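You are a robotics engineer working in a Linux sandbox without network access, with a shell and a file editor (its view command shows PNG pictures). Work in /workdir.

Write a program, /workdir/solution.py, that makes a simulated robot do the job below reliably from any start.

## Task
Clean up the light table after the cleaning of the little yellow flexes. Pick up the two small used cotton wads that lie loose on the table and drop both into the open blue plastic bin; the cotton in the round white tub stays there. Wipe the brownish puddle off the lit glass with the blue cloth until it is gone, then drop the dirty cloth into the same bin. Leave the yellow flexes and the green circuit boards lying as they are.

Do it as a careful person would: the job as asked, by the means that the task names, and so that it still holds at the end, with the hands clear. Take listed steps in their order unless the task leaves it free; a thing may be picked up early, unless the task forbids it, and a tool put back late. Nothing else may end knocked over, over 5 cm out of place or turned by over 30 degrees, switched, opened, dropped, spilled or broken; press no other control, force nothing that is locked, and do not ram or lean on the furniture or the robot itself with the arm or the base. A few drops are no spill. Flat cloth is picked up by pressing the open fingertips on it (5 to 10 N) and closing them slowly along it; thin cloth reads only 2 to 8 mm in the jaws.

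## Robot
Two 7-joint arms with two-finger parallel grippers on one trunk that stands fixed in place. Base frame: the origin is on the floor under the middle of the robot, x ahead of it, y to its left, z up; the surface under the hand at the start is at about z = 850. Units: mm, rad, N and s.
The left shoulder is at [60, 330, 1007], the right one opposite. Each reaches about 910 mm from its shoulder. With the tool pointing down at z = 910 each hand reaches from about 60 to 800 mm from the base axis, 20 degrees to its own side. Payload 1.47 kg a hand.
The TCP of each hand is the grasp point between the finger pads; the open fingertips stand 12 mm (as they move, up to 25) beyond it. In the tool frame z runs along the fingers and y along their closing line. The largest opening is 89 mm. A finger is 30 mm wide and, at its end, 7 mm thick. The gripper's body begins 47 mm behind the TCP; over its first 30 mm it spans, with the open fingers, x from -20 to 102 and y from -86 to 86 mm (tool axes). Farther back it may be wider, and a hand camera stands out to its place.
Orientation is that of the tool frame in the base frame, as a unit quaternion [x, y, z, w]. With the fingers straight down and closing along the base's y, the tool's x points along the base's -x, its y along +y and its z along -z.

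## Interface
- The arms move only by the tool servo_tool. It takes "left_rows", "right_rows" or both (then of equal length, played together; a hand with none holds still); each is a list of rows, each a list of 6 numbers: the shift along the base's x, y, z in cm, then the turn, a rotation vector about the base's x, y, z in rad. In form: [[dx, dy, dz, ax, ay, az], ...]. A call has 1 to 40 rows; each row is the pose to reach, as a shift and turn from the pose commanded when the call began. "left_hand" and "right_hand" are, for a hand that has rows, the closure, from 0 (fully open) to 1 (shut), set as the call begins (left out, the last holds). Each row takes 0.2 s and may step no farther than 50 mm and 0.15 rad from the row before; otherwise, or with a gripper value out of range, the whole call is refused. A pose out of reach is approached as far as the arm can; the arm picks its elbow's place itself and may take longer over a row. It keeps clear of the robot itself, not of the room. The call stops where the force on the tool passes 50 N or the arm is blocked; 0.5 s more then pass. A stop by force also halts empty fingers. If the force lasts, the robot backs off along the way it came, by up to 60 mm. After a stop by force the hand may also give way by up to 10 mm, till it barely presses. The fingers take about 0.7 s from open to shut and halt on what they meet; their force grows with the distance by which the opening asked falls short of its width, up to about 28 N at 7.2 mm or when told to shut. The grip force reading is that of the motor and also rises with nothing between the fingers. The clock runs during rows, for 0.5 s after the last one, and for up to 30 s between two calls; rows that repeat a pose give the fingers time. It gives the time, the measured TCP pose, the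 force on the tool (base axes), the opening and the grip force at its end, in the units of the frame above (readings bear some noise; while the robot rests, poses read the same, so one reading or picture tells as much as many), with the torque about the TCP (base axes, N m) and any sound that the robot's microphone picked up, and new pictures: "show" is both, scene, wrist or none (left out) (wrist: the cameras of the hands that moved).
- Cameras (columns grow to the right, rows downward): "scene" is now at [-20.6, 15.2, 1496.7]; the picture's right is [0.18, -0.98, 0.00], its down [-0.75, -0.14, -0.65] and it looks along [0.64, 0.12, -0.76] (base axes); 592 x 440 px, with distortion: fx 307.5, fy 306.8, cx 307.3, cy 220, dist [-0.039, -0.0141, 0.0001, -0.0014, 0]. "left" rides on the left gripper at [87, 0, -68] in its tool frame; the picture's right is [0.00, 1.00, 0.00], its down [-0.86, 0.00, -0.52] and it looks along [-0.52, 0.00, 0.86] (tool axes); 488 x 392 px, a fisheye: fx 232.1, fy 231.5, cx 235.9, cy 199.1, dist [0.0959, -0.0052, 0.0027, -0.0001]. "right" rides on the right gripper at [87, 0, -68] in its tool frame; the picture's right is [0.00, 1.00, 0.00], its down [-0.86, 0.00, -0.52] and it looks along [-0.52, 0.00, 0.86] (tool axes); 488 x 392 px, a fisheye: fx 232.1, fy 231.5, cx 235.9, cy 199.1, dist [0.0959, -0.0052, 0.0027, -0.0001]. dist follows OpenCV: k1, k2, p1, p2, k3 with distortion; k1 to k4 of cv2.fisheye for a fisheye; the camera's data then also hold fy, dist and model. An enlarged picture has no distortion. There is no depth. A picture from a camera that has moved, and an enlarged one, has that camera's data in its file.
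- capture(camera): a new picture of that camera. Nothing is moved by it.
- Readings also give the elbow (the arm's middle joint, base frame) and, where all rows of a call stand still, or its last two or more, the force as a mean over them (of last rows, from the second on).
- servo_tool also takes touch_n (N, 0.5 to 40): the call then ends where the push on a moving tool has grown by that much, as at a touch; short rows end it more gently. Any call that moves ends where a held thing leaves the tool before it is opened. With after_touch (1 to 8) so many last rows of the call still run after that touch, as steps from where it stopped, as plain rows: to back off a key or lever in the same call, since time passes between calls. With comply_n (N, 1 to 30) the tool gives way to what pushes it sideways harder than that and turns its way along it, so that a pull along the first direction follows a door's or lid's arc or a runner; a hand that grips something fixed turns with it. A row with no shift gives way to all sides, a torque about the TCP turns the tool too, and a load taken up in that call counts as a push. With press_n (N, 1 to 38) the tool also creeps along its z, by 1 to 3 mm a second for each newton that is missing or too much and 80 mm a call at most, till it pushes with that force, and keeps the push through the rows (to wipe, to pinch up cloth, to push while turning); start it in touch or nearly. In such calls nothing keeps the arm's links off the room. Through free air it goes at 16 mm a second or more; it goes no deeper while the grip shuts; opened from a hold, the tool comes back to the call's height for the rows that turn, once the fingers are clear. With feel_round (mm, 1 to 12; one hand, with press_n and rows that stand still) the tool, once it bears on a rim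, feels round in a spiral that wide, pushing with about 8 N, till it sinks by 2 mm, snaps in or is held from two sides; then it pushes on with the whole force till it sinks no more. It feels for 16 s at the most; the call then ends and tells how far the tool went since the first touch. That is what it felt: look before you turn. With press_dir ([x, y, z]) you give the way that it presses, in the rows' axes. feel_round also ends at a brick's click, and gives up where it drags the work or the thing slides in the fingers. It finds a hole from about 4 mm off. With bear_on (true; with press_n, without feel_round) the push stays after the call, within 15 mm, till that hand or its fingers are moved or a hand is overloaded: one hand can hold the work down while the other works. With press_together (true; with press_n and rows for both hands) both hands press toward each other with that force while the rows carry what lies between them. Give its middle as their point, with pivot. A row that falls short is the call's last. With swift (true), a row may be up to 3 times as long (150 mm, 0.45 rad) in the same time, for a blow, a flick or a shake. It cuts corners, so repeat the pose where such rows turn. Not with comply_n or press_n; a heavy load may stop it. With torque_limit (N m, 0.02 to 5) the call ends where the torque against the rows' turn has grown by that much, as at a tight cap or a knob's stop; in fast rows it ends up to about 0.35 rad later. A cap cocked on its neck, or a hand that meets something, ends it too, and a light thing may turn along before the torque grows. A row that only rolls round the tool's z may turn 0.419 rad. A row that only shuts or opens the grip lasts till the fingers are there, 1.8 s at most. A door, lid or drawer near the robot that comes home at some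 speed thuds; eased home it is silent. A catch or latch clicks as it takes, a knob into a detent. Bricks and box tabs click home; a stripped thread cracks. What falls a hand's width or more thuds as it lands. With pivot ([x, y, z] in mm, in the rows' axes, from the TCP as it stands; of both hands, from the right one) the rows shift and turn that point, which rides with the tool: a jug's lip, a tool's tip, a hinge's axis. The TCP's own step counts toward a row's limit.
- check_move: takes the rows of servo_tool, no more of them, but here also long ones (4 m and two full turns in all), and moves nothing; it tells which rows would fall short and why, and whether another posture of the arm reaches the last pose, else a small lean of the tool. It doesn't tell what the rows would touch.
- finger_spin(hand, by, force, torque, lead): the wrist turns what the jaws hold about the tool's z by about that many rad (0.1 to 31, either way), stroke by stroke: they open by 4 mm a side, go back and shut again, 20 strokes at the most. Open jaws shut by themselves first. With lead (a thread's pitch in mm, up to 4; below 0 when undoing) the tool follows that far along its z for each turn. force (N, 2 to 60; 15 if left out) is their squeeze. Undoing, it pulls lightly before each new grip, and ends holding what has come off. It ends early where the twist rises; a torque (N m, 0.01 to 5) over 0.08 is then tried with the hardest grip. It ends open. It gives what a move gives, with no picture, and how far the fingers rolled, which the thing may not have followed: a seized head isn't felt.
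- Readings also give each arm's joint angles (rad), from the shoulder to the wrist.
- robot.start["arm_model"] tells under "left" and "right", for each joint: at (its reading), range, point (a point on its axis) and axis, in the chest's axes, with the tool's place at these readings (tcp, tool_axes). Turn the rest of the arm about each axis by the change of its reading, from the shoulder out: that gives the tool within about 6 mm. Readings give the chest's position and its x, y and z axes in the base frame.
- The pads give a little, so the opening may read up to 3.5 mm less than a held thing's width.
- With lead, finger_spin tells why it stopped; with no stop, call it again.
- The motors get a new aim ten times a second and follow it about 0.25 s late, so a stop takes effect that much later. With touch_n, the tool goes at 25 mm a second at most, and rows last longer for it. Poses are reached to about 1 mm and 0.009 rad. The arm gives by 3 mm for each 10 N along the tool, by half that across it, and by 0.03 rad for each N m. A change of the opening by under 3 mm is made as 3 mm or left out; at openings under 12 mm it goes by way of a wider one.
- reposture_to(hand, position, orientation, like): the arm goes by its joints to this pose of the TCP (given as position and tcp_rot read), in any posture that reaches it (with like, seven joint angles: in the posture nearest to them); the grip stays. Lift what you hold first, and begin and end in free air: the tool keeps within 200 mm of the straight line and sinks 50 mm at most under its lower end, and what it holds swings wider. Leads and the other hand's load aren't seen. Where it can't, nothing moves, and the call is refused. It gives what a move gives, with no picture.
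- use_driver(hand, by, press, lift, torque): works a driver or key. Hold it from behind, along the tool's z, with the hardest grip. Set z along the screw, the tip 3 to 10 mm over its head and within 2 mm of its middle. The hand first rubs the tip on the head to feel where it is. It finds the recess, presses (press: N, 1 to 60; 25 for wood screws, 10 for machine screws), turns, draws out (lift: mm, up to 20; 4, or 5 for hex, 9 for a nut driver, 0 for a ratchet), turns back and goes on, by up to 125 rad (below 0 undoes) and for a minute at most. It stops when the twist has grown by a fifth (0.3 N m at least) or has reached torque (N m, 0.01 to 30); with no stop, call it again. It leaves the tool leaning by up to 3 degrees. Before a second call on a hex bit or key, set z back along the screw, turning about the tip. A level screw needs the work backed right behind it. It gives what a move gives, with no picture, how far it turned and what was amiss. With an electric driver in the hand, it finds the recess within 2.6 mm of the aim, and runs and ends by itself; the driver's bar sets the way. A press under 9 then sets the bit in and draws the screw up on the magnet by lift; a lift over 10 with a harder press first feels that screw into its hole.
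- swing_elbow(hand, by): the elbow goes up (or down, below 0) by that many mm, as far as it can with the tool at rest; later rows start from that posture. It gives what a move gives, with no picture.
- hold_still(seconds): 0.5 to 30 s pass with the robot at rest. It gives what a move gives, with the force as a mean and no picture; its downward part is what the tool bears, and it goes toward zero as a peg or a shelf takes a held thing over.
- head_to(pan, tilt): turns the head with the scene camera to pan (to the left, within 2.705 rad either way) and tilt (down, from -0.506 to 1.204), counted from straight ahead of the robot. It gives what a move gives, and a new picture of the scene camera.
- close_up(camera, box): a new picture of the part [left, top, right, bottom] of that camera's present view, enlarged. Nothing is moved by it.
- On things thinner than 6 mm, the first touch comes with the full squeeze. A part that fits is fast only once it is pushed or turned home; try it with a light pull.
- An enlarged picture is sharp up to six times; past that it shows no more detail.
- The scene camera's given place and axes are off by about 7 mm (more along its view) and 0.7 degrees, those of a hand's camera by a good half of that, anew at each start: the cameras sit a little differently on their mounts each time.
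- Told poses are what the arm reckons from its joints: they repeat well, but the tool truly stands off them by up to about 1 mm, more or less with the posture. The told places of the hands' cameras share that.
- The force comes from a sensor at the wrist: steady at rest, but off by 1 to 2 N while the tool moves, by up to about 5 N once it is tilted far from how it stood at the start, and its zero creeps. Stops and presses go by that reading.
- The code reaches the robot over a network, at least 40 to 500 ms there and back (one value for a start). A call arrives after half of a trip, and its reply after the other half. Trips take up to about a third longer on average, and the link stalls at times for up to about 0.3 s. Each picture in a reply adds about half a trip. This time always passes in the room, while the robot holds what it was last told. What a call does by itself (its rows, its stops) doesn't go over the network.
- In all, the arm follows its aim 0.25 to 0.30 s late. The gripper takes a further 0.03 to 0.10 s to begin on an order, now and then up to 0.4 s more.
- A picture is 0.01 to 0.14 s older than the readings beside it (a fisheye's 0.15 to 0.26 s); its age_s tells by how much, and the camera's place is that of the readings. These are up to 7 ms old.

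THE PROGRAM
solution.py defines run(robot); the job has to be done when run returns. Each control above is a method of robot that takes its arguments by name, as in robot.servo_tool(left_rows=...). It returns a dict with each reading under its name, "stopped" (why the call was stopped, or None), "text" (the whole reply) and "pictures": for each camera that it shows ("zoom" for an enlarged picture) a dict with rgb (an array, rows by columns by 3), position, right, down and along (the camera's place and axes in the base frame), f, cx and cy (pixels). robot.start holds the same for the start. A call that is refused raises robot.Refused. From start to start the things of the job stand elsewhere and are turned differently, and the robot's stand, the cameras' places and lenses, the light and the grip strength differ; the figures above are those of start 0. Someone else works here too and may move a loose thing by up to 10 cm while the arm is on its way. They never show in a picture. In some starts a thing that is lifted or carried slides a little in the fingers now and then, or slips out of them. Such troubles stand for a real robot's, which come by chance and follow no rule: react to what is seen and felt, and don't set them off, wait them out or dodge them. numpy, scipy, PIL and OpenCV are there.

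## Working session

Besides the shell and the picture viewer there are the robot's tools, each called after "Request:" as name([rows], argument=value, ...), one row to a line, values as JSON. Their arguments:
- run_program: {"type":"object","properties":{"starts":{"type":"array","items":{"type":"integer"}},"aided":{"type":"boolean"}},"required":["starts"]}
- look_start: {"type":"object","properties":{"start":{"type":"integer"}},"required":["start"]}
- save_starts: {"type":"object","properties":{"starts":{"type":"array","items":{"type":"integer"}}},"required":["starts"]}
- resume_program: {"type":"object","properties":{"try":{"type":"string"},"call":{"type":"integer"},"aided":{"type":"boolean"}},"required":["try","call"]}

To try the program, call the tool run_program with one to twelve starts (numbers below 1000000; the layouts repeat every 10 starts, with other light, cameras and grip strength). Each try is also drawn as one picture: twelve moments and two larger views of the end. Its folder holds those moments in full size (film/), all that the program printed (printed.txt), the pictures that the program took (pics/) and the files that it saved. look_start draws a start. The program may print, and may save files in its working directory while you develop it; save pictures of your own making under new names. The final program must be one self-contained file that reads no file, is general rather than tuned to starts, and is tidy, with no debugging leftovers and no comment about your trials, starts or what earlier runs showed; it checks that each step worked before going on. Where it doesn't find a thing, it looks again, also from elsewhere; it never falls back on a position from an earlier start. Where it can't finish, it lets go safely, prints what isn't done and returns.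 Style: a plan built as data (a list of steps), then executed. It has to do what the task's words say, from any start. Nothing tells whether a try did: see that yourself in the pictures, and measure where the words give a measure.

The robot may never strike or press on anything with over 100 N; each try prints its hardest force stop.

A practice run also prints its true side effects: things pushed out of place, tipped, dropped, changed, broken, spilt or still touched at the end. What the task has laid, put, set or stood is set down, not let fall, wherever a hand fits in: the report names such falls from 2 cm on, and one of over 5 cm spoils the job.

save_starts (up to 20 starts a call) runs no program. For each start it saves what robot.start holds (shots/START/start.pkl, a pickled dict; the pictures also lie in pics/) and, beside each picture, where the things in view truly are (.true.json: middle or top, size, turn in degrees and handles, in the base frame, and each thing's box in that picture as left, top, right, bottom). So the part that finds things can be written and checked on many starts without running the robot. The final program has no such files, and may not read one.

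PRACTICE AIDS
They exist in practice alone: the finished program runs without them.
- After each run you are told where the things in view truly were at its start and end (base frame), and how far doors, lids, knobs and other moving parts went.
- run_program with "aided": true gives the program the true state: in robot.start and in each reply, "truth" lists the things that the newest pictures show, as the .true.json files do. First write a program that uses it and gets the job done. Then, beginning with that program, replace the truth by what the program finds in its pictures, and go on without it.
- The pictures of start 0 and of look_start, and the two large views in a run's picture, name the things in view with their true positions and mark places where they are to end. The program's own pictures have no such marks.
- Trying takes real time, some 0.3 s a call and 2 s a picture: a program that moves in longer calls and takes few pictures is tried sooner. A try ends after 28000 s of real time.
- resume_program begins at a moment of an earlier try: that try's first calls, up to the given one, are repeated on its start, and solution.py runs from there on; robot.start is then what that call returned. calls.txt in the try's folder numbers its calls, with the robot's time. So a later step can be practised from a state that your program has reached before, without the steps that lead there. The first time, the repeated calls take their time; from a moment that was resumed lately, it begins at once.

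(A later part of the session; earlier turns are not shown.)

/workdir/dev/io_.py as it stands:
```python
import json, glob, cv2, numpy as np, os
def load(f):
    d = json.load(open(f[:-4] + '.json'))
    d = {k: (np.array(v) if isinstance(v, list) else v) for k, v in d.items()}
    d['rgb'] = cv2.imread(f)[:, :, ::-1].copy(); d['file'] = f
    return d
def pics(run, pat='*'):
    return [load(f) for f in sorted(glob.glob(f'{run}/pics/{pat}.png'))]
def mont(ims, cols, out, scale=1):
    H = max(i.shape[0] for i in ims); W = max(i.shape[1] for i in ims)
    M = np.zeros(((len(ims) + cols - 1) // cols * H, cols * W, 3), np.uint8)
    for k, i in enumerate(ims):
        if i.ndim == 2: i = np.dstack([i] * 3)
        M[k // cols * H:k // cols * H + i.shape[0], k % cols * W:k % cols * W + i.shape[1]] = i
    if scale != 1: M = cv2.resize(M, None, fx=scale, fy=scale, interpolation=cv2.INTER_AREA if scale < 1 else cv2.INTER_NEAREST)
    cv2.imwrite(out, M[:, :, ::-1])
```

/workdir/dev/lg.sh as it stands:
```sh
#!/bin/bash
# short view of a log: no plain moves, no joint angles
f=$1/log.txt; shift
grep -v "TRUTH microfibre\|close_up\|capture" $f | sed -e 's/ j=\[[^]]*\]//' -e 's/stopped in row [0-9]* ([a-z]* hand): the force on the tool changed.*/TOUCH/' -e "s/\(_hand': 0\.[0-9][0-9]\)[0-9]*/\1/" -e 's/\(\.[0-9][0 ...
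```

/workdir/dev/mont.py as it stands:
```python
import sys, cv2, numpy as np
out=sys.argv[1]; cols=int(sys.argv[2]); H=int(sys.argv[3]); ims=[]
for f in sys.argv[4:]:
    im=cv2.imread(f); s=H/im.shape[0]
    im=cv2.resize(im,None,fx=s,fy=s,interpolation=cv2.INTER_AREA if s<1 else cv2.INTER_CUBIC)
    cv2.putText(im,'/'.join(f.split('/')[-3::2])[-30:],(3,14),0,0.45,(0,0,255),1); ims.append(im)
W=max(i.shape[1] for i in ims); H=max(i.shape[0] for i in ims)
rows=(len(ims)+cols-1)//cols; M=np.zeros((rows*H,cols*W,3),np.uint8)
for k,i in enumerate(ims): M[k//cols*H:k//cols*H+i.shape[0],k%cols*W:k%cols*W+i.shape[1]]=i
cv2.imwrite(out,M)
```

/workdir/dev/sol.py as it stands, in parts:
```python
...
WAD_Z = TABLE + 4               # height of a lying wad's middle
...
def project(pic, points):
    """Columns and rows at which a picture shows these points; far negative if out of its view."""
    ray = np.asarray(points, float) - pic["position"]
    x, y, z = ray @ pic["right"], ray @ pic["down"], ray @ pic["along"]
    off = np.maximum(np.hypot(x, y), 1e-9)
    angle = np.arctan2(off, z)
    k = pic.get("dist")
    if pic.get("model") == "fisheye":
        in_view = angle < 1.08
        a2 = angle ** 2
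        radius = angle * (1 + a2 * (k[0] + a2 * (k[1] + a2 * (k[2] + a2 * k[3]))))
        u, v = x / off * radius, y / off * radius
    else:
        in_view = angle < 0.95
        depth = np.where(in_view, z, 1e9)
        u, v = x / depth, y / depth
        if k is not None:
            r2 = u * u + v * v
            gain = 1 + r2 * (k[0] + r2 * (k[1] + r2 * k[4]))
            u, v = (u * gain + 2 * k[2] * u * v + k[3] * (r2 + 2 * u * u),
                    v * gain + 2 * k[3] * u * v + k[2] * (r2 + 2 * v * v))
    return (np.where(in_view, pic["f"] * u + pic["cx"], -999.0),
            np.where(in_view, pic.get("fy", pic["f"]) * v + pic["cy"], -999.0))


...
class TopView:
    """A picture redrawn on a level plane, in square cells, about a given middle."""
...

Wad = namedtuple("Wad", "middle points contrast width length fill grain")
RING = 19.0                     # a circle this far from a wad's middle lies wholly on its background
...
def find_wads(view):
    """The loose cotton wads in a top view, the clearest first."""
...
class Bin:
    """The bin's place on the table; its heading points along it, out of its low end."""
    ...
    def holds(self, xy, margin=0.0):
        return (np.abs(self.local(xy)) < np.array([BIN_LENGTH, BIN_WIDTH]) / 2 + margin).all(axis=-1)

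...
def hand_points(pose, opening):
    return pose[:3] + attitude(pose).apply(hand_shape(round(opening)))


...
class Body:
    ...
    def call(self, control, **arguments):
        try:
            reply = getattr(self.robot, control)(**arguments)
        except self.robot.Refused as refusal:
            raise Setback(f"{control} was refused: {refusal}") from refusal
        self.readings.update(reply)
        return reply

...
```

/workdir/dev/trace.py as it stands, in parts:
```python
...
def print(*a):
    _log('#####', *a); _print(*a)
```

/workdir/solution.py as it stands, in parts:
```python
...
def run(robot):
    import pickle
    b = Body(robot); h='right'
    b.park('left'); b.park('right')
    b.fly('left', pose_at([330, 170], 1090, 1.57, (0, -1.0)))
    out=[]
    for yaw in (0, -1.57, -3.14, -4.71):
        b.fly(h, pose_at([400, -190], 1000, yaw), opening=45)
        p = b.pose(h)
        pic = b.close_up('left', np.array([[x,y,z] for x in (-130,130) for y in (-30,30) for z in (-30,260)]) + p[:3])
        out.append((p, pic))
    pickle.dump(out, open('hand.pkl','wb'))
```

Request:
run_program(starts=[0], aided=true)

```text
start 0: the program ran to its end; ended at 23 s after 11 calls; force stops 0; side effects: none; picture: runs/014_start0/film.png
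truly, at the start (base frame, mm): used cotton wad middle [530.0, -161.0, 853.0]; parts bin middle [330.0, 149.0, 912.0], turned 97.0 degrees; cotton wad middle [608.0, 160.0, 854.0]; microfibre cloth middle [343.0, -202.0, 851.0], its own corners [[266.0, -128.0, 851.0], [270.0, -275.0, 851.0], [417.0, -275.0, 851.0], [413.0, -128.0, 851.0]], 100% lying open; driver flex middle [597.0, 203.0, 850.0], turned -28.0 degrees; middle of the flex middle [608.0, 197.0, 850.0], turned to 0.0 degrees (shut 0.0, open 80.0); curled end of the flex middle [620.0, 191.0, 852.0], turned to 1.3 degrees (shut 0.0, open 80.0); driver flex middle [541.0, -349.0, 854.0], turned -94.0 degrees
truly, at the end (base frame, mm): used cotton wad middle [530.0, -161.0, 853.0]; parts bin middle [330.0, 149.0, 912.0], turned 97.0 degrees; cotton wad middle [608.0, 160.0, 854.0]; microfibre cloth middle [343.0, -202.0, 851.0], its own corners [[266.0, -128.0, 851.0], [270.0, -275.0, 851.0], [417.0, -275.0, 851.0], [413.0, -128.0, 851.0]], 100% lying open; driver flex middle [541.0, -349.0, 854.0], turned -94.0 degrees; middle of the flex middle [540.0, -362.0, 854.0], turned to 0.0 degrees (shut 0.0, open 80.0); clear flex box middle [555.0, -360.0, 864.0], turned -90.0 degrees; curled end of the flex middle [539.0, -375.0, 856.0], turned to 1.3 degrees (shut 0.0, open 80.0); driver flex middle [571.0, -347.0, 854.0], turned -87.0 degrees; middle of the flex middle [572.0, -360.0, 854.0], turned to 0.0 degrees (shut 0.0, open 80.0); curled end of the flex middle [573.0, -373.0, 856.0], turned to 1.3 degrees (shut 0.0, open 80.0); long circuit board middle [669.0, -144.0, 851.0], turned -91.0 degrees; tweezer leg middle [709.0, -192.0, 854.0], turned to -0.0 degrees (shut 0.0, open 4.0); tweezers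 middle [715.0, -200.0, 855.0], turned -90.0 degrees; driver flex middle [597.0, 203.0, 850.0], turned -28.0 degrees; middle of the flex middle [608.0, 197.0, 850.0], turned to 0.0 degrees (shut 0.0, open 80.0)
truly, parts that move: middle of the flex turns from 0 (shut) to 80 (open) degrees: 0 at the start, 0 to 0 on the way, 0 at the end; curled end of the flex turns from 0 (shut) to 80 (open) degrees: 1.3 at the start, 1.3 to 1.3 on the way, 1.3 at the end; middle of the flex turns from 0 (shut) to 80 (open) degrees: 0 at the start, 0 to 0 on the way, 0 at the end; curled end of the flex turns from 0 (shut) to 80 (open) degrees: 1.3 at the start, 1.3 to 1.3 on the way, 1.3 at the end; curled end of the flex turns from 0 (shut) to 80 (open) degrees: 1.3 at the start, 1.3 to 1.3 on the way, 1.3 at the end; middle of the flex turns from 0 (shut) to 80 (open) degrees: 0 at the start, 0 to 0 on the way, 0 at the end; curled end of the flex turns from 0 (shut) to 80 (open) degrees: 1.3 at the start, 1.3 to 1.3 on the way, 1.3 at the end; middle of the flex turns from 0 (shut) to 80 (open) degrees: 0 at the start, 0 to 0 on the way, 0 at the end
```

```bash
cd /workdir && cat > dev/t6.py <<'E'
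import sys; sys.path.insert(0,'/workdir/dev')
from io_ import *; import sol, math, pickle
from sol import *
ims=[]
for p,pic in pickle.load(open('/workdir/runs/014_start0/hand.pkl','rb')):
    im=(255*(pic['rgb']/255)**0.6).astype(np.uint8).copy()
    im=cv2.resize(im,None,fx=1.5,fy=1.5)
    if len(sys.argv)>1:
        for u,v in zip(*project(pic,hand_points(p,45))): cv2.circle(im,(int(u*1.5),int(v*1.5)),1,(255,255,0),-1)
    ims.append(im)
mont(ims,2,'/workdir/view/a.png')
E
python3 dev/t6.py
```

```text
(no output)
```

View /workdir/view/a.png

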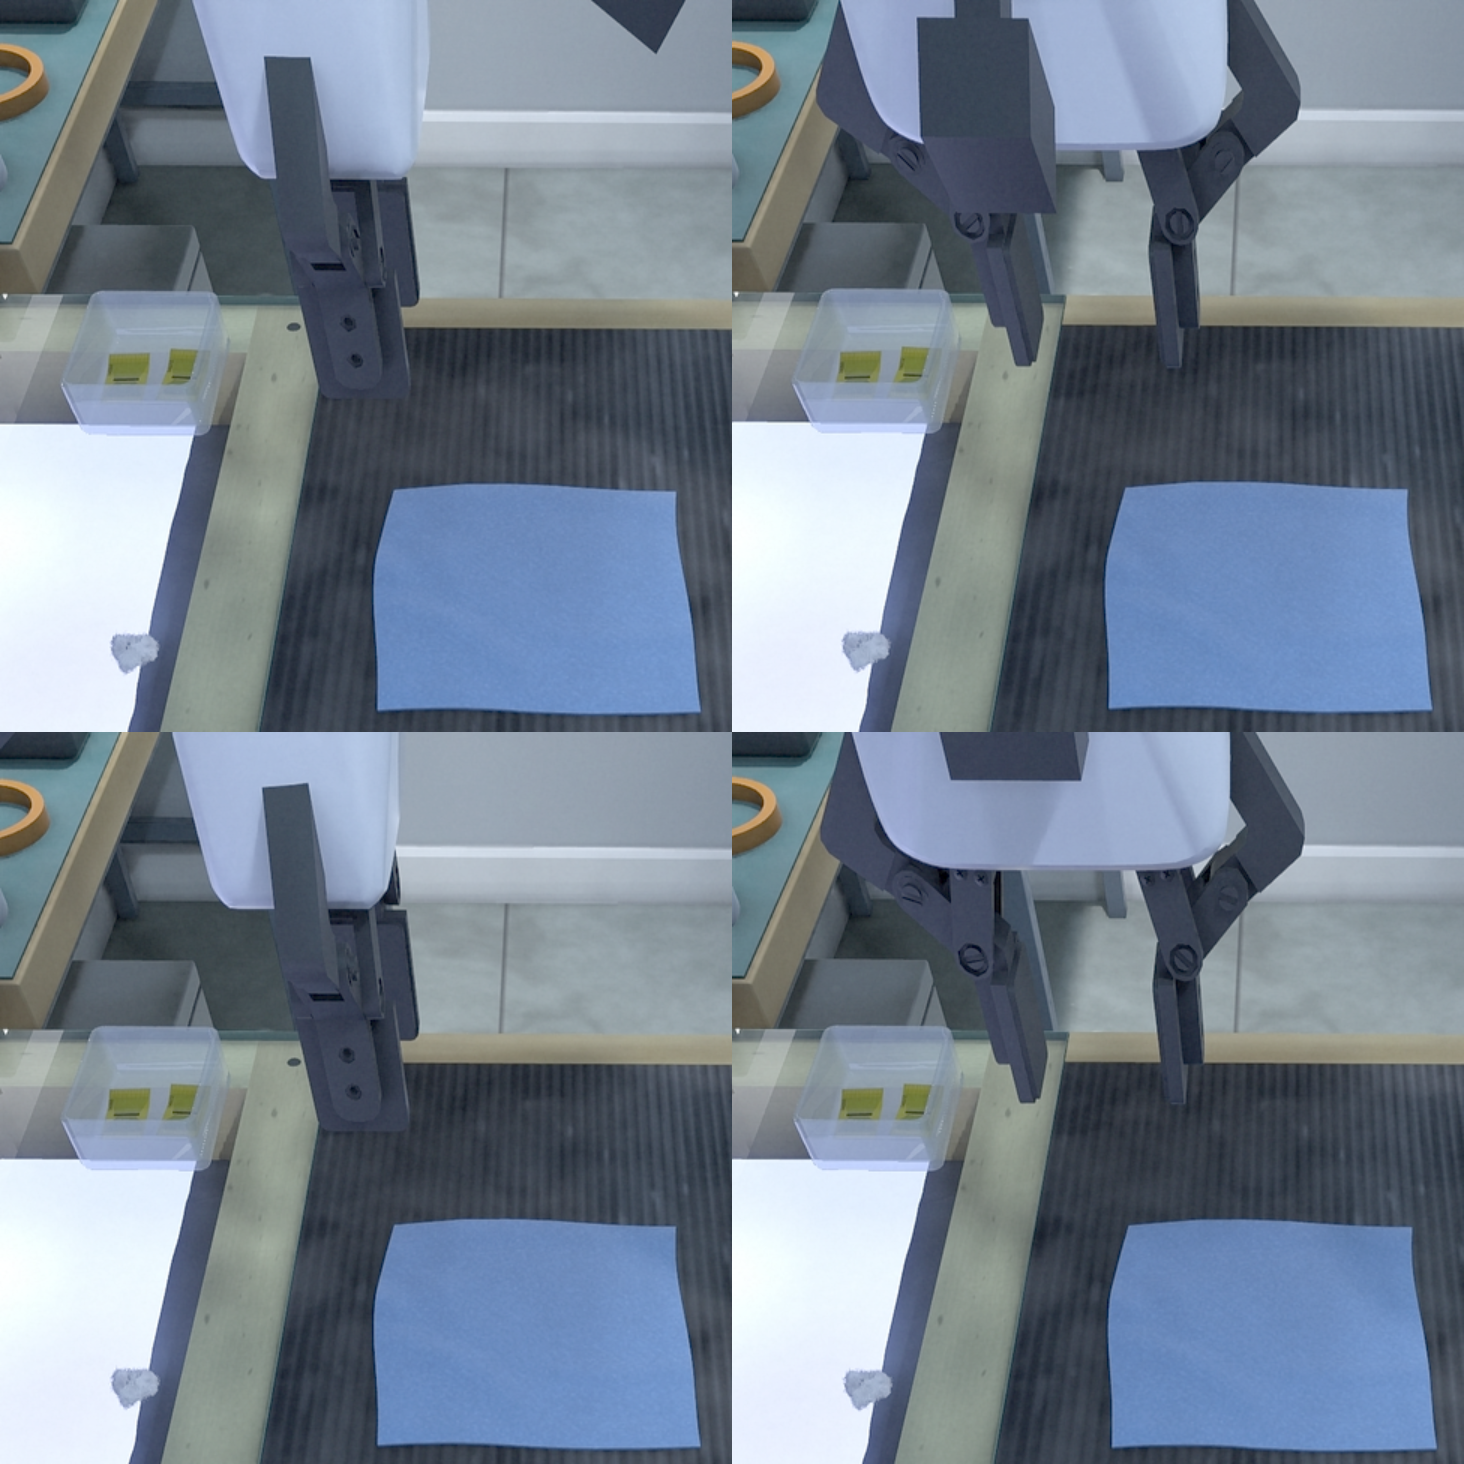

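```bash
cd /workdir && sed -i 's/pose_at(\[400, -190\], 1000, yaw)/pose_at([400, -190], 900, yaw)/; s/pose_at(\[330, 170\], 1090, 1.57, (0, -1.0))/pose_at([400, 170], 1070, 1.57, (0, -1.35))/' solution.py && sed -i 's/014_start0/015_start0/' dev/t6.py
```

```text
(no output)
```

Request:
run_program(starts=[0], aided=true)

```text
start 0: the program ran to its end; ended at 23 s after 11 calls; force stops 0; side effects: none; picture: runs/015_start0/film.png
truly, at the start (base frame, mm): used cotton wad middle [530.0, -161.0, 853.0]; parts bin middle [330.0, 149.0, 912.0], turned 97.0 degrees; cotton wad middle [608.0, 160.0, 854.0]; microfibre cloth middle [343.0, -202.0, 851.0], its own corners [[266.0, -128.0, 851.0], [270.0, -275.0, 851.0], [417.0, -275.0, 851.0], [413.0, -128.0, 851.0]], 100% lying open; driver flex middle [597.0, 203.0, 850.0], turned -28.0 degrees; middle of the flex middle [608.0, 197.0, 850.0], turned to 0.0 degrees (shut 0.0, open 80.0); curled end of the flex middle [620.0, 191.0, 852.0], turned to 1.3 degrees (shut 0.0, open 80.0); driver flex middle [541.0, -349.0, 854.0], turned -94.0 degrees
truly, at the end (base frame, mm): used cotton wad middle [530.0, -161.0, 853.0]; parts bin middle [330.0, 149.0, 912.0], turned 97.0 degrees; cotton wad middle [608.0, 160.0, 854.0]; microfibre cloth middle [343.0, -202.0, 851.0], its own corners [[266.0, -128.0, 851.0], [270.0, -275.0, 851.0], [417.0, -275.0, 851.0], [413.0, -128.0, 851.0]], 100% lying open; driver flex middle [541.0, -349.0, 854.0], turned -94.0 degrees; middle of the flex middle [540.0, -362.0, 854.0], turned to 0.0 degrees (shut 0.0, open 80.0); clear flex box middle [555.0, -360.0, 864.0], turned -90.0 degrees; curled end of the flex middle [539.0, -375.0, 856.0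], turned to 1.3 degrees (shut 0.0, open 80.0); driver flex middle [571.0, -347.0, 854.0], turned -87.0 degrees; middle of the flex middle [572.0, -360.0, 854.0], turned to 0.0 degrees (shut 0.0, open 80.0); curled end of the flex middle [573.0, -373.0, 856.0], turned to 1.3 degrees (shut 0.0, open 80.0); long circuit board middle [669.0, -144.0, 851.0], turned -91.0 degrees; driver flex middle [597.0, 203.0, 850.0], turned -28.0 degrees; middle of the flex middle [608.0, 197.0, 850.0], turned to 0.0 degrees (shut 0.0, open 80.0); curled end of the flex middle [620.0, 191.0, 852.0], turned to 1.3 degrees (shut 0.0, open 80.0); tweezer leg middle [709.0, -192.0, 854.0], turned to -0.0 degrees (shut 0.0, open 4.0)
truly, parts that move: middle of the flex turns from 0 (shut) to 80 (open) degrees: 0 at the start, 0 to 0 on the way, 0 at the end; curled end of the flex turns from 0 (shut) to 80 (open) degrees: 1.3 at the start, 1.3 to 1.3 on the way, 1.3 at the end; middle of the flex turns from 0 (shut) to 80 (open) degrees: 0 at the start, 0 to 0 on the way, 0 at the end; curled end of the flex turns from 0 (shut) to 80 (open) degrees: 1.3 at the start, 1.3 to 1.3 on the way, 1.3 at the end; curled end of the flex turns from 0 (shut) to 80 (open) degrees: 1.3 at the start, 1.3 to 1.3 on the way, 1.3 at the end; middle of the flex turns from 0 (shut) to 80 (open) degrees: 0 at the start, 0 to 0 on the way, 0 at the end; curled end of the flex turns from 0 (shut) to 80 (open) degrees: 1.3 at the start, 1.3 to 1.3 on the way, 1.3 at the end; middle of the flex turns from 0 (shut) to 80 (open) degrees: 0 at the start, 0 to 0 on the way, 0 at the end
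```

```bash
cd /workdir && python3 dev/t6.py 1
```

```text
(no output)
```

View /workdir/view/a.png

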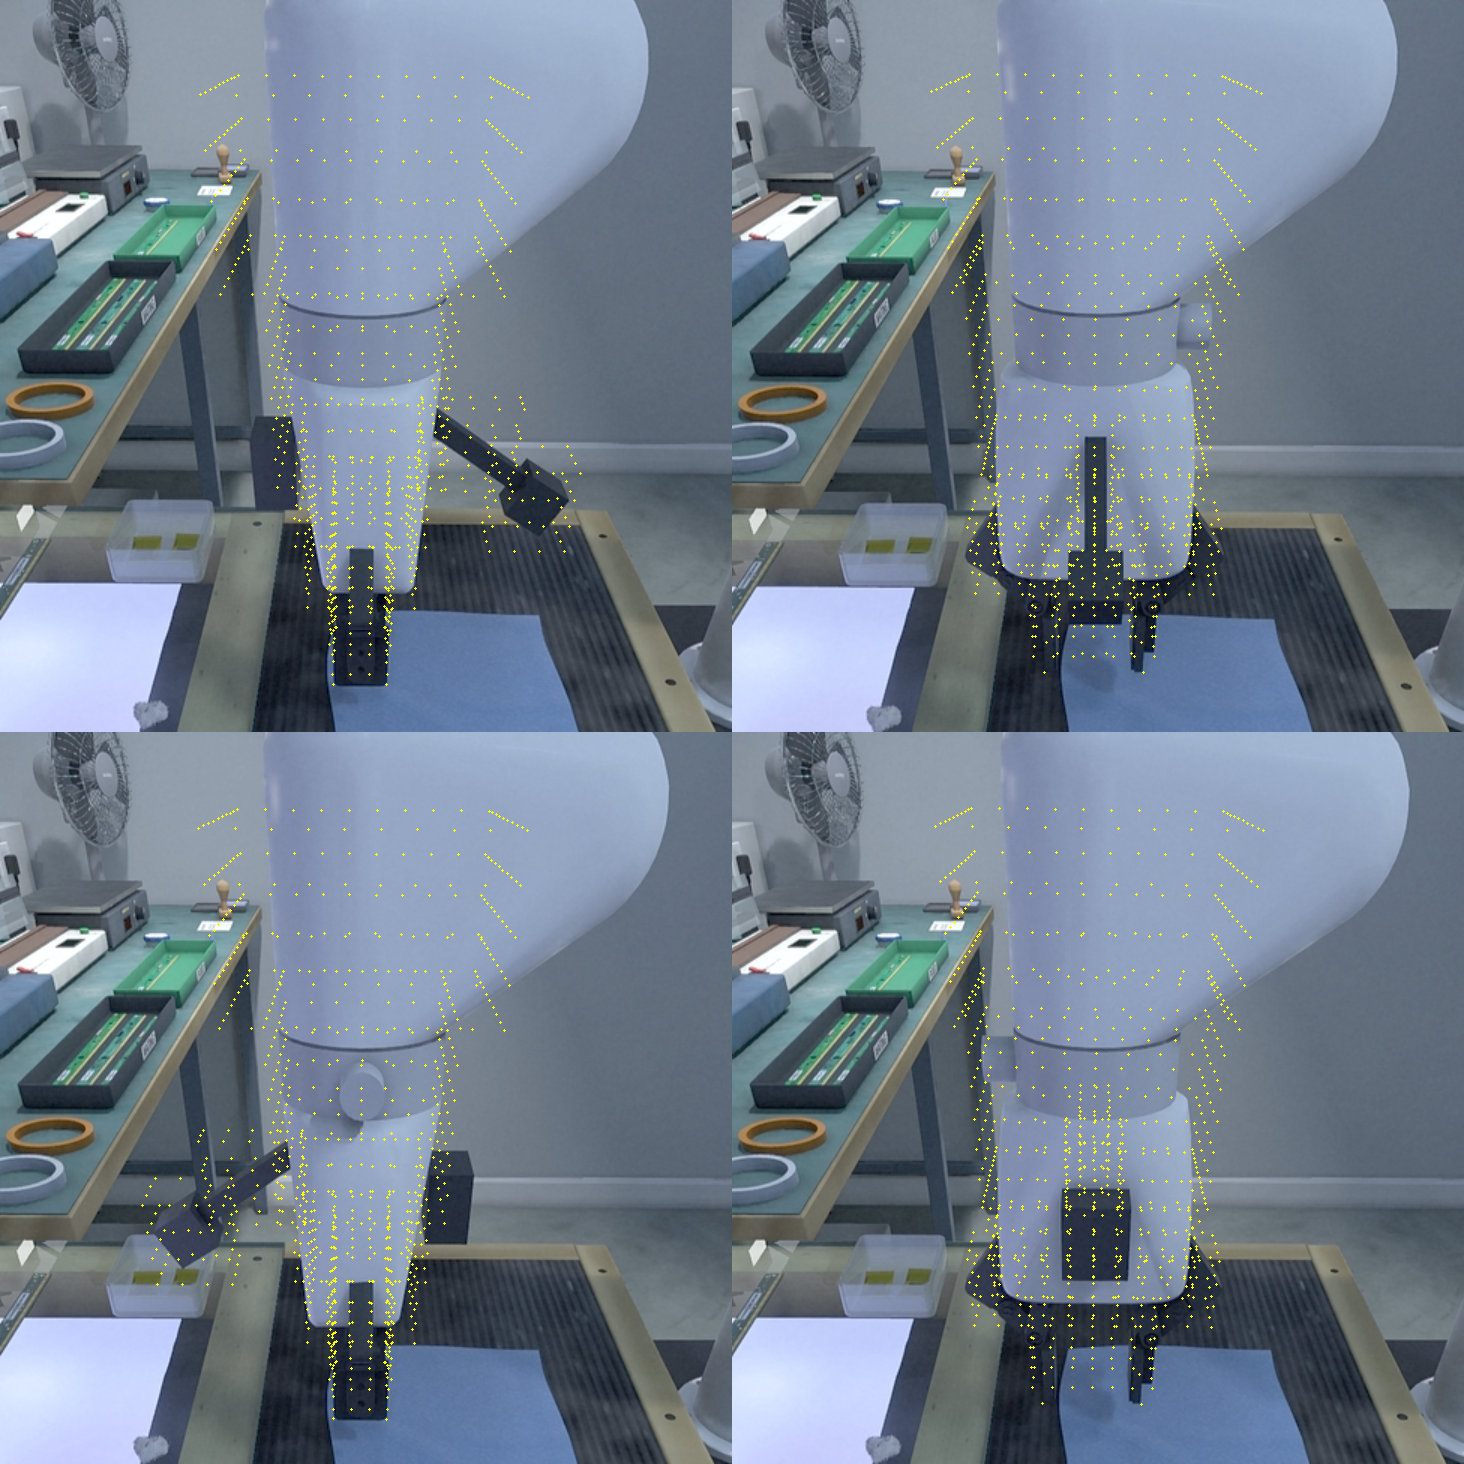

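```bash
cd /workdir && W=150 dev/lg.sh runs/012_start7 | grep -v "servo.*press_n\|TRUTH fresh" | sed -n 18,75p; grep -n -B3 "reposture_to was" runs/012_start7/log.txt | cut -c1-200; echo; for s in 1 2 3 5 6 7 8; do grep "hand': 1.0, 'press_n': 7" runs/012_start$s/log.txt | cut -c1-150; done
```

```text
12 t=30.0 servo right n=18 {'touch_n': 2.5} p=[ 531. -159.  875.] [0. 0. 0.] F=[0.3, -0.2, 0.8] w=37.5 gf=0.1 TOUCH
14 t=33.8 servo right n=4 {} p=[ 531. -158.  898.] [0. 0. 0.] F=[0.1, 0.2, 0.1] w=0.9 gf=27.8  
      TRUTH used cotton wad [529.0, -159.0, 875.0] 
15 t=36.2 servo right n=8 {} p=[ 532. -158. 1031.] [ 0.  0. -0.] F=[0.0, 0.1, -0.2] w=0.9 gf=28.1  
      TRUTH used cotton wad [530.0, -159.0, 1008.0] 
   > plan_drop [[309.01, 233.64, 1031.0, 0.36, 0.0, 0.0], [309.01, 233.64, 935.0, 0.36, 0.0, 0.0]] (0.0s)
16 t=39.9 servo right n=20 {} p=[ 379.  111. 1031.] [ 0.25 -0.   -0.  ] F=[0.2, -0.1, 0.0] w=0.9 gf=28.3  
      TRUTH used cotton wad [377.0, 110.0, 1008.0] 
##### Setback: reposture_to was refused: it found no way there; nothing moved.
17 t=44.0 servo right n=15 {} p=[ 289. -451. 1190.] [-0.55  0.    0.01] F=[0.0, 0.2, 0.2] w=0.9 gf=28.2  
      TRUTH used cotton wad [288.0, -450.0, 1168.0] 
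18 t=47.8 servo left n=14 {'left_hand': 0.0} p=[ 686.  204. 1032.] [ 0.52  0.   -0.  ] F=[-0.1, -0.2, 0.1] w=88.8 gf=0.1  
   > find_wads [Wad([605.  162.2] c=4.8 20x28)] (0.1s)
20 t=51.9 servo left n=14 {'left_hand': 0.0} p=[ 561.  238. 1032.] [ 2.1  -0.01 -0.  ] F=[-0.1, -0.1, 0.0] w=88.8 gf=0.1  
   > find_wads [Wad([607.7 158.5] c=6.3 18x29)] (0.2s)
   > measure_wad [Wad([608.2 161.7] c=6.3 18x29), 1003 pts at [592. 206.]] (0.4s)
   > plan_wad_grasp [[604.62, 156.81, 1031.0, 1.05, 0.0, 0.0], [604.62, 156.81, 898.39, 1.05, 0.0, 0.0], [604.62, 156.81, 874.39, 1.05, 0.0, 0.0], 36.
22 t=55.5 servo left n=10 {'left_hand': 0.58} p=[ 605.  156. 1031.] [ 1.05  0.   -0.  ] F=[0.0, -0.1, 0.2] w=37.2 gf=0.1  
23 t=61.8 servo left n=15 {'touch_n': 7} p=[604. 158. 898.] [ 1.05  0.   -0.  ] F=[-0.1, -0.1, 0.3] w=37.2 gf=0.1  
   > find_wads [Wad([607.8 159.4] c=5.6 19x30)] (0.1s)
25 t=66.0 servo left n=18 {'touch_n': 2.5} p=[605. 157. 874.] [ 1.04  0.   -0.  ] F=[-0.3, 0.3, 0.7] w=37.2 gf=0.6 TOUCH
27 t=69.9 servo left n=4 {} p=[605. 157. 898.] [ 1.05  0.   -0.  ] F=[0.0, -0.1, 0.3] w=1.2 gf=27.5  
      TRUTH cotton wad [607.0, 160.0, 877.0] 
28 t=72.3 servo left n=8 {} p=[ 604.  157. 1031.] [ 1.05  0.   -0.  ] F=[-0.2, -0.1, -0.1] w=1.2 gf=28.0  
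      TRUTH cotton wad [607.0, 160.0, 1010.0] 
   > plan_drop [[309.01, 233.64, 1031.0, 0.36, 0.0, 0.0], [309.01, 233.64, 935.0, 0.36, 0.0, 0.0]] (0.0s)
29 t=75.9 servo left n=14 {} p=[ 309.  234. 1030.] [0.36 0.01 0.  ] F=[0.2, -0.1, -0.1] w=1.2 gf=27.9  
      TRUTH cotton wad [314.0, 235.0, 1010.0] 
   > find_bin Bin([310.8 212.9], 383, fit 0.96) (0.2s)
   > plan_drop [[304.98, 226.69, 1031.0, 0.4, 0.0, 0.0], [304.98, 226.69, 935.0, 0.4, 0.0, 0.0]] (0.0s)
31 t=77.8 servo left n=2 {} p=[ 305.  226. 1032.] [ 0.4 -0.   0. ] F=[0.1, 0.2, 0.2] w=1.2 gf=27.9  
      TRUTH cotton wad [310.0, 228.0, 1011.0] 
   > find_bin Bin([312.3 213.3], 383, fit 0.96) (0.6s)
33 t=83.8 servo left n=11 {'touch_n': 7} p=[304. 227. 935.] [0.4 0.  0. ] F=[-0.1, 0.1, 0.2] w=1.2 gf=28.0  
      TRUTH cotton wad [309.0, 228.0, 914.0] 
34 t=85.2 servo left n=2 {'left_hand': 0.84} p=[304. 227. 935.] [0.4 0.  0. ] F=[0.0, 0.0, 0.2] w=14.4 gf=0.3  
35 t=86.6 servo left n=2 {'left_hand': 0.68} p=[304. 227. 935.] [0.4 0.  0. ] F=[-0.1, 0.0, 0.3] w=28.5 gf=0.0  
      TRUTH cotton wad [304.0, 226.0, 858.0] 
36 t=88.0 servo left n=2 {'left_hand': 0.49} p=[304. 227. 935.] [0.4 0.  0. ] F=[-0.1, -0.1, 0.3] w=45.3 gf=0.0  
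37 t=90.0 servo left n=6 {} p=[ 305.  227. 1032.] [ 0.4 -0.   0. ] F=[-0.1, 0.0, 0.0] w=45.3 gf=0.0  
38 t=91.8 servo left n=5 {} p=[ 354.  237. 1112.] [ 0.53  0.   -0.01] F=[-0.1, -0.1, 0.0] w=45.3 gf=0.0  
   > find_bin Bin([310.4 213.5], 383, fit 0.95) (0.4s)
   > count_wads 1 (0.0s)
##### Done: the first cotton wad is in the bin.
41 t=95.2 servo left n=7 {} p=[ 289.  450. 1189.] [0.54 0.   0.  ] F=[0.1, -0.2, 0.1] w=45.3 gf=0.0  
42 head_to {'pan': 0.0, 'tilt': 0.85}
   > find_bin Bin([314.9 221.4], 381, fit 0.92) (0.2s)
   > find_wads [] (0.7s)
   > find_wads [] (0.6s)
   > find_wads [] (0.4s)
   > find_wads [Wad([311.5 231.1] c=1.5 16x23)] (0.2s)
   > find_wads [Wad([311.5 230.9] c=1.5 17x23)] (0.2s)
   > find_wads [Wad([ 329.3 -656.7] c=1.1 12x27)] (0.1s)
49 t=104.2 servo left n=7 {} p=[ 432.  304. 1072.] [0.53 0.   0.  ] F=[-0.1, 0.2, 0.0] w=45.3 gf=0.1  
   > find_wads [Wad([536.5 454.1] c=2.1 13x31), Wad([600.7 327.4] c=1.8 11x19), Wad([589.9 204. ] c=1.3 11x18)] (0.9s)
51 t=108.2 servo left n=8 {'left_hand': 0.0} p=[ 611.  498. 1031.] [ 0.53 -0.   -0.  ] F=[0.1, -0.1, 0.2] w=88.8 gf=0.1  
   > find_wads [Wad([514.  484.9] c=1.2 17x22)] (0.1s)
53 t=110.1 servo left n=2 {'left_hand': 0.0} p=[ 589.  528. 1033.] [ 0.52 -0.    0.  ] F=[0.1, -0.3, -0.1] w=88.8 gf=0.0  
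29-   > plan_drop [[309.01, 233.64, 1031.0, 0.36, 0.0, 0.0], [309.01, 233.64, 935.0, 0.36, 0.0, 0.0]] (0.0s)
30-16 t=39.9 servo right n=20 {} p=[ 379.  111. 1031.] [ 0.25 -0.   -0.  ] F=[0.2, -0.1, 0.0] w=0.9 gf=28.3 j=[3.1, -0.7, -1.6, 1.5, -0.7, 1.6, -2.0]  
31-      TRUTH used cotton wad [377.0, 110.0, 1008.0] 
32:##### Setback: reposture_to was refused: it found no way there; nothing moved.

72 t=162.9 servo left n=3 {'left_hand': 1.0, 'press_n': 7} p=[ 346. -154.  876.] [ 0.01  0.01 -0.01] F=[0.6, 1.0, 6.9] w=3.7 gf=4.7 j=[1.3, 0.4, -0.3,
74 t=177.8 servo left n=3 {'left_hand': 1.0, 'press_n': 7} p=[ 345. -154.  876.] [-0.    0.   -0.01] F=[0.2, -0.2, 6.8] w=3.6 gf=8.7 j=[1.3, 0.4, -0.3
77 t=178.4 servo left n=3 {'left_hand': 1.0, 'press_n': 7} p=[ 344. -156.  876.] [ 1.58  0.   -0.  ] F=[-0.1, 0.1, 7.7] w=3.5 gf=7.3 j=[0.1, 0.8, 1.2,
295 t=569.4 servo left n=3 {'left_hand': 1.0, 'press_n': 7} p=[ 341. -105.  876.] [-0.    0.01  0.  ] F=[-1.3, 1.3, 7.7] w=3.2 gf=28.0 j=[-0.2, 1.2, 1
103 t=193.5 servo left n=3 {'left_hand': 1.0, 'press_n': 7} p=[ 345. -154.  876.] [ 0.01  0.   -0.01] F=[-0.1, 0.4, 6.5] w=3.2 gf=13.5 j=[1.3, 0.4, -0
210 t=412.2 servo right n=3 {'right_hand': 1.0, 'press_n': 7} p=[ 343. -201.  876.] [ 0.    0.01 -0.  ] F=[-0.3, 1.2, 6.9] w=3.3 gf=17.7 j=[-1.2, 1.6,
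72 t=145.6 servo right n=3 {'right_hand': 1.0, 'press_n': 7} p=[ 342. -253.  876.] [0. 0. 0.] F=[0.1, -0.2, 7.0] w=3.2 gf=28.1 j=[1.5, -1.2, -1.1, 2.7
```

```bash
cd /workdir && W=150 dev/lg.sh runs/012_start2 | grep -B14 -A3 "cloth did not land" | cut -c1-140; W=150 dev/lg.sh runs/012_start6 | grep -B9 "unsure" | cut -c1-140; grep -n "capture\|close_up" runs/012_start2/log.txt | sed -n 20,40p | cut -c1-60 | tr '\n' ';'; ls runs/012_start2/pics | grep png | sed -n 25,45p | tr '\n' ' '
```

```text
101 t=250.8 servo right n=12 {} p=[ 290. -450. 1190.] [-0.55  0.   -0.  ] F=[0.4, 0.3, 0.3] w=88.8 gf=0.0  
102 t=253.1 servo left n=7 {} p=[ 344.  228. 1100.] [ 0.69 -0.    0.  ] F=[0.1, 0.2, -0.1] w=3.6 gf=8.1  
   > find_bin Bin([339.5 221.5], 129, fit 0.83) (0.3s)
   > plan_drop [[333.26, 216.48, 1099.87, 0.69, 0.0, 0.0], [333.26, 216.48, 965.0, 0.69, 0.0, 0.0]] (0.0s)
104 t=255.2 servo left n=2 {} p=[ 333.  217. 1100.] [0.69 0.01 0.  ] F=[0.1, 0.3, 0.2] w=3.6 gf=7.7  
   > find_bin Bin([340.3 221.3], 129, fit 0.85) (0.3s)
106 t=262.4 servo left n=15 {'touch_n': 7} p=[334. 216. 965.] [ 0.69 -0.    0.  ] F=[0.3, 0.1, 0.0] w=3.6 gf=7.9  
107 t=263.9 servo left n=2 {'left_hand': 0.84} p=[334. 216. 965.] [ 0.69 -0.01  0.  ] F=[0.1, 0.4, 0.1] w=13.6 gf=0.1  
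108 t=265.4 servo left n=2 {'left_hand': 0.68} p=[334. 216. 965.] [ 0.69 -0.01  0.  ] F=[0.1, 0.4, 0.0] w=27.6 gf=0.1  
109 t=267.1 servo left n=2 {'left_hand': 0.49} p=[334. 216. 965.] [ 0.69 -0.01  0.  ] F=[0.1, 0.3, 0.1] w=44.4 gf=0.1  
110 t=269.7 servo left n=8 {} p=[ 333.  217. 1100.] [ 0.68 -0.    0.  ] F=[0.3, 0.3, 0.1] w=44.4 gf=0.1  
111 t=271.1 servo left n=3 {} p=[ 374.  254. 1112.] [ 0.79 -0.   -0.  ] F=[-0.1, 0.2, 0.2] w=44.4 gf=0.1  
   > find_bin Bin([344.  225.1], 129, fit 0.94) (0.3s)
   > find_cloth None (0.0s)
##### Setback: the cloth did not land in the bin.
113 t=274.3 servo left n=7 {} p=[ 289.  451. 1190.] [0.55 0.01 0.  ] F=[0.3, 0.2, 0.3] w=44.4 gf=0.1  
114 head_to {'pan': 0.0, 'tilt': 0.85}
   > find_bin Bin([351.1 234.3], 129, fit 0.86) (0.2s)
   > find_bin Bin([290.6  85.2], 259, fit 0.93) (0.2s)
   > plan_drop [[305.31, 82.25, 1031.0, 1.37, 0.0, 0.0], [305.31, 82.25, 935.0, 1.37, 0.0, 0.0]] (0.0s)
44 t=90.9 servo left n=2 {} p=[ 307.   81. 1031.] [ 1.38  0.   -0.  ] F=[0.0, 0.1, -0.2] w=1.4 gf=20.8  
      TRUTH cotton wad [307.0, 85.0, 1009.0] 
   > find_bin Bin([338.8  76.9], 441, fit 0.94) (0.2s)
   > plan_drop [[323.98, 79.16, 1031.0, 1.42, 0.0, 0.0], [323.98, 79.16, 935.0, 1.42, 0.0, 0.0]] (0.0s)
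46 t=92.3 servo left n=2 {} p=[ 324.   80. 1031.] [ 1.42  0.   -0.  ] F=[-0.1, 0.1, -0.1] w=1.4 gf=21.0  
      TRUTH cotton wad [324.0, 84.0, 1009.0] 
   > find_bin Bin([289.8  84.8], 259, fit 0.94) (0.2s)
##### Setback: the bin's place is unsure.
173:100 close_up {'camera': 'right', 'box': [133, 53, 331, 2;180:103 capture {'camera': 'left'};185:105 capture {'camera': 'left'};195:112 capture {'camera': 'left'};204:116 capture {'camera': 'left'};207:118 capture {'camera': 'left'};210:120 capture {'camera': 'left'};214:122 capture {'camera': 'left'};219:124 capture {'camera': 'left'};225:126 capture {'camera': 'left'};231:128 capture {'camera': 'left'};238:130 capture {'camera': 'left'};247:134 capture {'camera': 'right'};250:136 capture {'camera': 'right'};260:140 capture {'camera': 'left'};271:144 capture {'camera': 'left'};274:146 capture {'camera': 'left'};277:148 capture {'camera': 'left'};282:150 capture {'camera': 'left'};288:152 capture {'camera': 'left'};294:154 capture {'camera': 'left'};084_left.png 127_zoom.png 131_left.png 133_left.png 141_left.png 143_scene.png 145_left.png 147_left.png 149_left.png 151_left.png 154_left.png 156_left.png 158_left.png 160_left.png 165_right.png 167_right.png 169_scene.png 171_left.png 173_scene.png 175_left.png 177_left.png 
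```

```bash
cd /workdir && cat > dev/pic.py <<'E'
# pic.py run call...: file names of the pictures taken at those calls of the log
import sys,re,glob
def pic_of(run):
    calls=[int(l.split()[0]) for l in open(run+'/log.txt') if re.match(r'\d+ (capture|close_up|head_to)',l)]
    files=[f for f in sorted(glob.glob(run+'/pics/*.png')) if '/000_' not in f]
    return dict(zip(calls,files))
if __name__=='__main__':
    m=pic_of(sys.argv[1]); print(' '.join(m[int(c)] for c in sys.argv[2:]))
E
python3 - <<'E'
import sys; sys.path.insert(0,'/workdir/dev')
from pic import *
import re
L=[]
for s in (1,2,3,6,7,8):
    run=f'/workdir/runs/012_start{s}'; m=pic_of(run); lines=open(run+'/log.txt').read().split('\n')
    k=next(i for i,l in enumerate(lines) if 'Done: the puddle' in l)
    j=next(i for i in range(k,len(lines)) if 'find_cloth' in lines[i])
    c=max(int(l.split()[0]) for l in lines[:j] if re.match(r'\d+ capture',l))
    print(s,lines[j]); L.append(m[c])
import os
os.system('python3 /workdir/dev/mont.py /workdir/view/a.png 3 392 '+' '.join(L))
E
```

```text
1    > find_cloth 1224 pts at [362. 252.] (0.0s)
2    > find_cloth None (0.0s)
3    > find_cloth 512 pts at [372.  78.] (0.0s)
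6    > find_cloth 755 pts at [344.  80.] (0.0s)
7    > find_cloth 782 pts at [318. 214.] (0.0s)
8    > find_cloth 1570 pts at [253.  81.] (0.0s)
```

View /workdir/view/a.png

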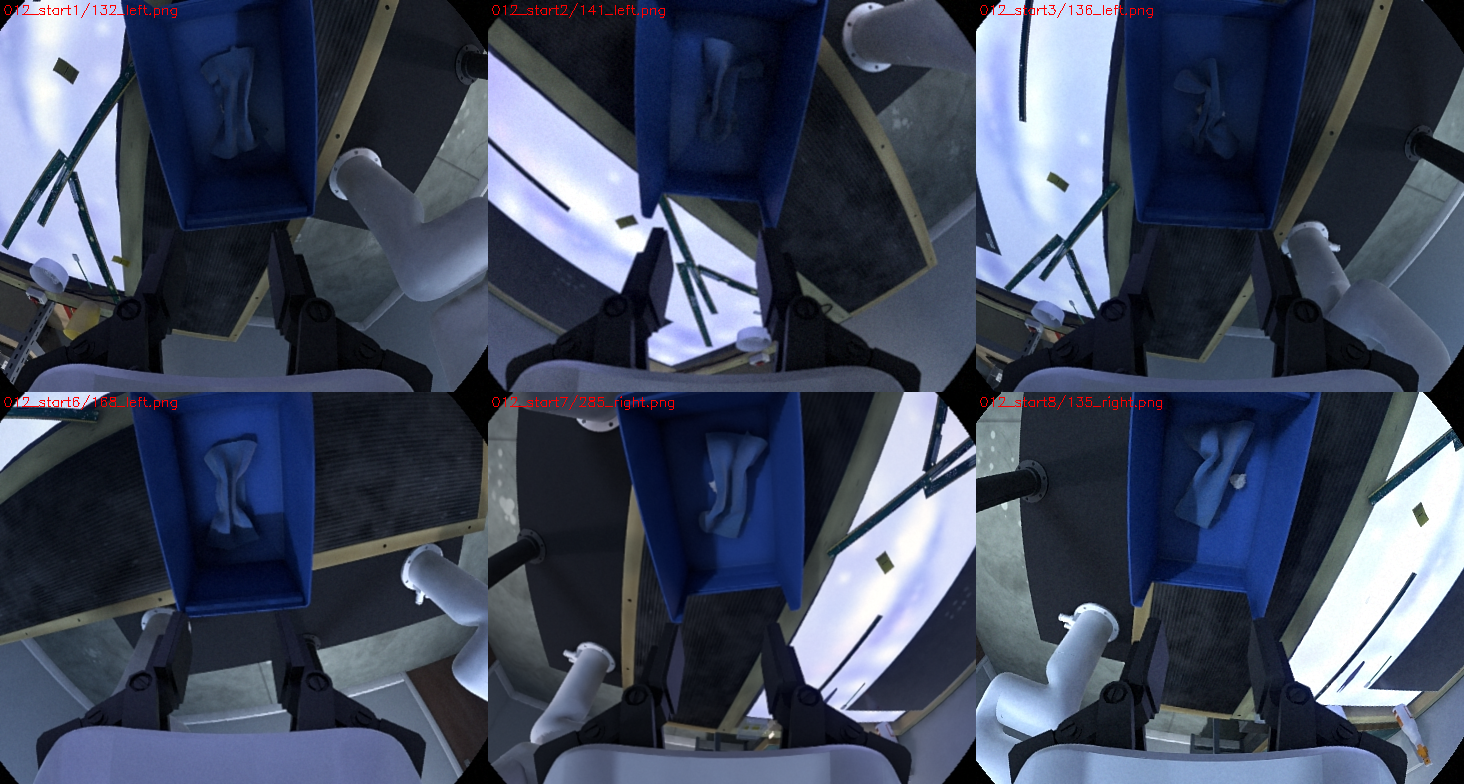

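```bash
cd /workdir && cat > dev/t7.py <<'E'
# all wad detections in the pictures of some runs, labelled by the truth in the logs
import sys; sys.path.insert(0,'/workdir/dev')
from io_ import *; from pic import *; import sol, math, re, pickle
from sol import *
from multiprocessing import Pool
def views(p):
    if p.get('model')=='fisheye':
        c=p['position'][:2]+p['along'][:2]*150
        yield TopView(p,c,260,1.0,WAD_Z)
    elif 'zoom' in p['file']:
        t=(WAD_Z-p['position'][2])/p['along'][2]
        if t<0: return
        c=(p['position']+t*p['along'])[:2]; half=t*p['rgb'].shape[1]/2/p['f']
        if p['position'][2]>1400: yield TopView(p,c,(220,270),1.0,WAD_Z)
        elif half<120: yield TopView(p,c,75,0.5,WAD_Z)
def job(a):
    f,places,b=a; p=load(f); out=[]
    for v in views(p):
        for w in find_wads(v):
            if b.holds(w.middle,5) or w.middle[0]<200: continue
            d=min(np.linalg.norm(w.middle-q) for q in places)
            crop=TopView(p,w.middle,40,0.8,WAD_Z).rgb
            out.append((d<(32 if p['position'][2]>1400 else 14),f,w,crop,'head' if p['position'][2]>1400 else 'zoom' if 'zoom' in f else 'fish'))
    return out
if __name__=='__main__':
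    jobs=[]
    for run in sys.argv[1:]:
        places=[np.array(eval(m)[:2]) for m in re.findall(r'TRUTH (?:used )?cotton wad (\[.*?\])',open(run+'/log.txt').read()) if eval(m)[2]<862]
        m=re.search(r'TRUTH parts bin (\[.*?\]) (\S+)',open(run+'/log.txt').read()); b=Bin(*eval(m[1])[:2],math.radians(float(m[2])-90))
        jobs+=[(f,places,b) for f in pic_of(run).values() if 'scene' not in f]
    R=sum(Pool(8).map(job,jobs),[])
    pickle.dump(R,open('/workdir/view/wads.pkl','wb'))
    for ok in (True,False):
        for kind in ('head','fish','zoom'):
            W=[r[2] for r in R if r[0]==ok and r[4]==kind]
            if W: print(ok,kind,len(W),*(f"{n} {np.percentile([getattr(w,n) for w in W],[0,10,50,90,100]).round(2)}" for n in ('contrast','width','length','fill')))
    ims=[];seen=[]
    for ok,f,w,crop,kind in sorted(R,key=lambda r:(r[0],-r[2].contrast)):
        key=(ok,f.split('/')[-3],kind,*np.round(w.middle/25))
        if key in seen or ok: continue
        seen.append(key); c=cv2.resize(crop,None,fx=1.3,fy=1.3)
        cv2.putText(c,f"{kind} {w.contrast:.1f} {w.width:.0f}x{w.length:.0f}",(1,10),0,0.38,(255,0,0),1); cv2.putText(c,f"{f.split('start')[1].split('/')[0]} {w.middle.round().astype(int)}",(1,125),0,0.38,(255,0,0),1); ims.append(c)
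    print(len(ims)); mont(ims[:66],11,'/workdir/view/a.png')
E
nproc; time python3 dev/t7.py runs/011_start0 runs/012_start*
```

```text
2
True head 16 contrast [3.42 3.55 4.61 4.89 4.96] width [19.34 19.74 21.   22.13 22.62] length [22.82 23.   24.   32.37 32.9 ] fill [0.68 0.7  0.71 0.73 0.75]
True fish 34 contrast [1.24 2.04 6.62 7.24 7.8 ] width [12.63 16.87 17.   21.44 23.63] length [20.4  23.06 27.9  30.   31.  ] fill [0.65 0.68 0.7  0.72 0.75]
True zoom 24 contrast [1.15 1.64 2.34 6.62 7.08] width [14.96 18.04 20.29 21.72 23.  ] length [17.96 21.7  28.03 31.63 32.89] fill [0.64 0.69 0.71 0.75 0.75]
False head 3 contrast [1.32 1.33 1.4  1.69 1.77] width [15.  15.6 18.  18.  18. ] length [23. 23. 23. 35. 38.] fill [0.7  0.7  0.71 0.79 0.81]
False fish 74 contrast [1.   1.06 1.58 3.77 4.02] width [11.   11.07 12.18 16.2  23.04] length [17.98 22.08 28.58 34.98 37.61] fill [0.57 0.65 0.78 0.85 0.86]
40
real	1m23.609s
user	2m34.231s
sys	0m9.357s
```

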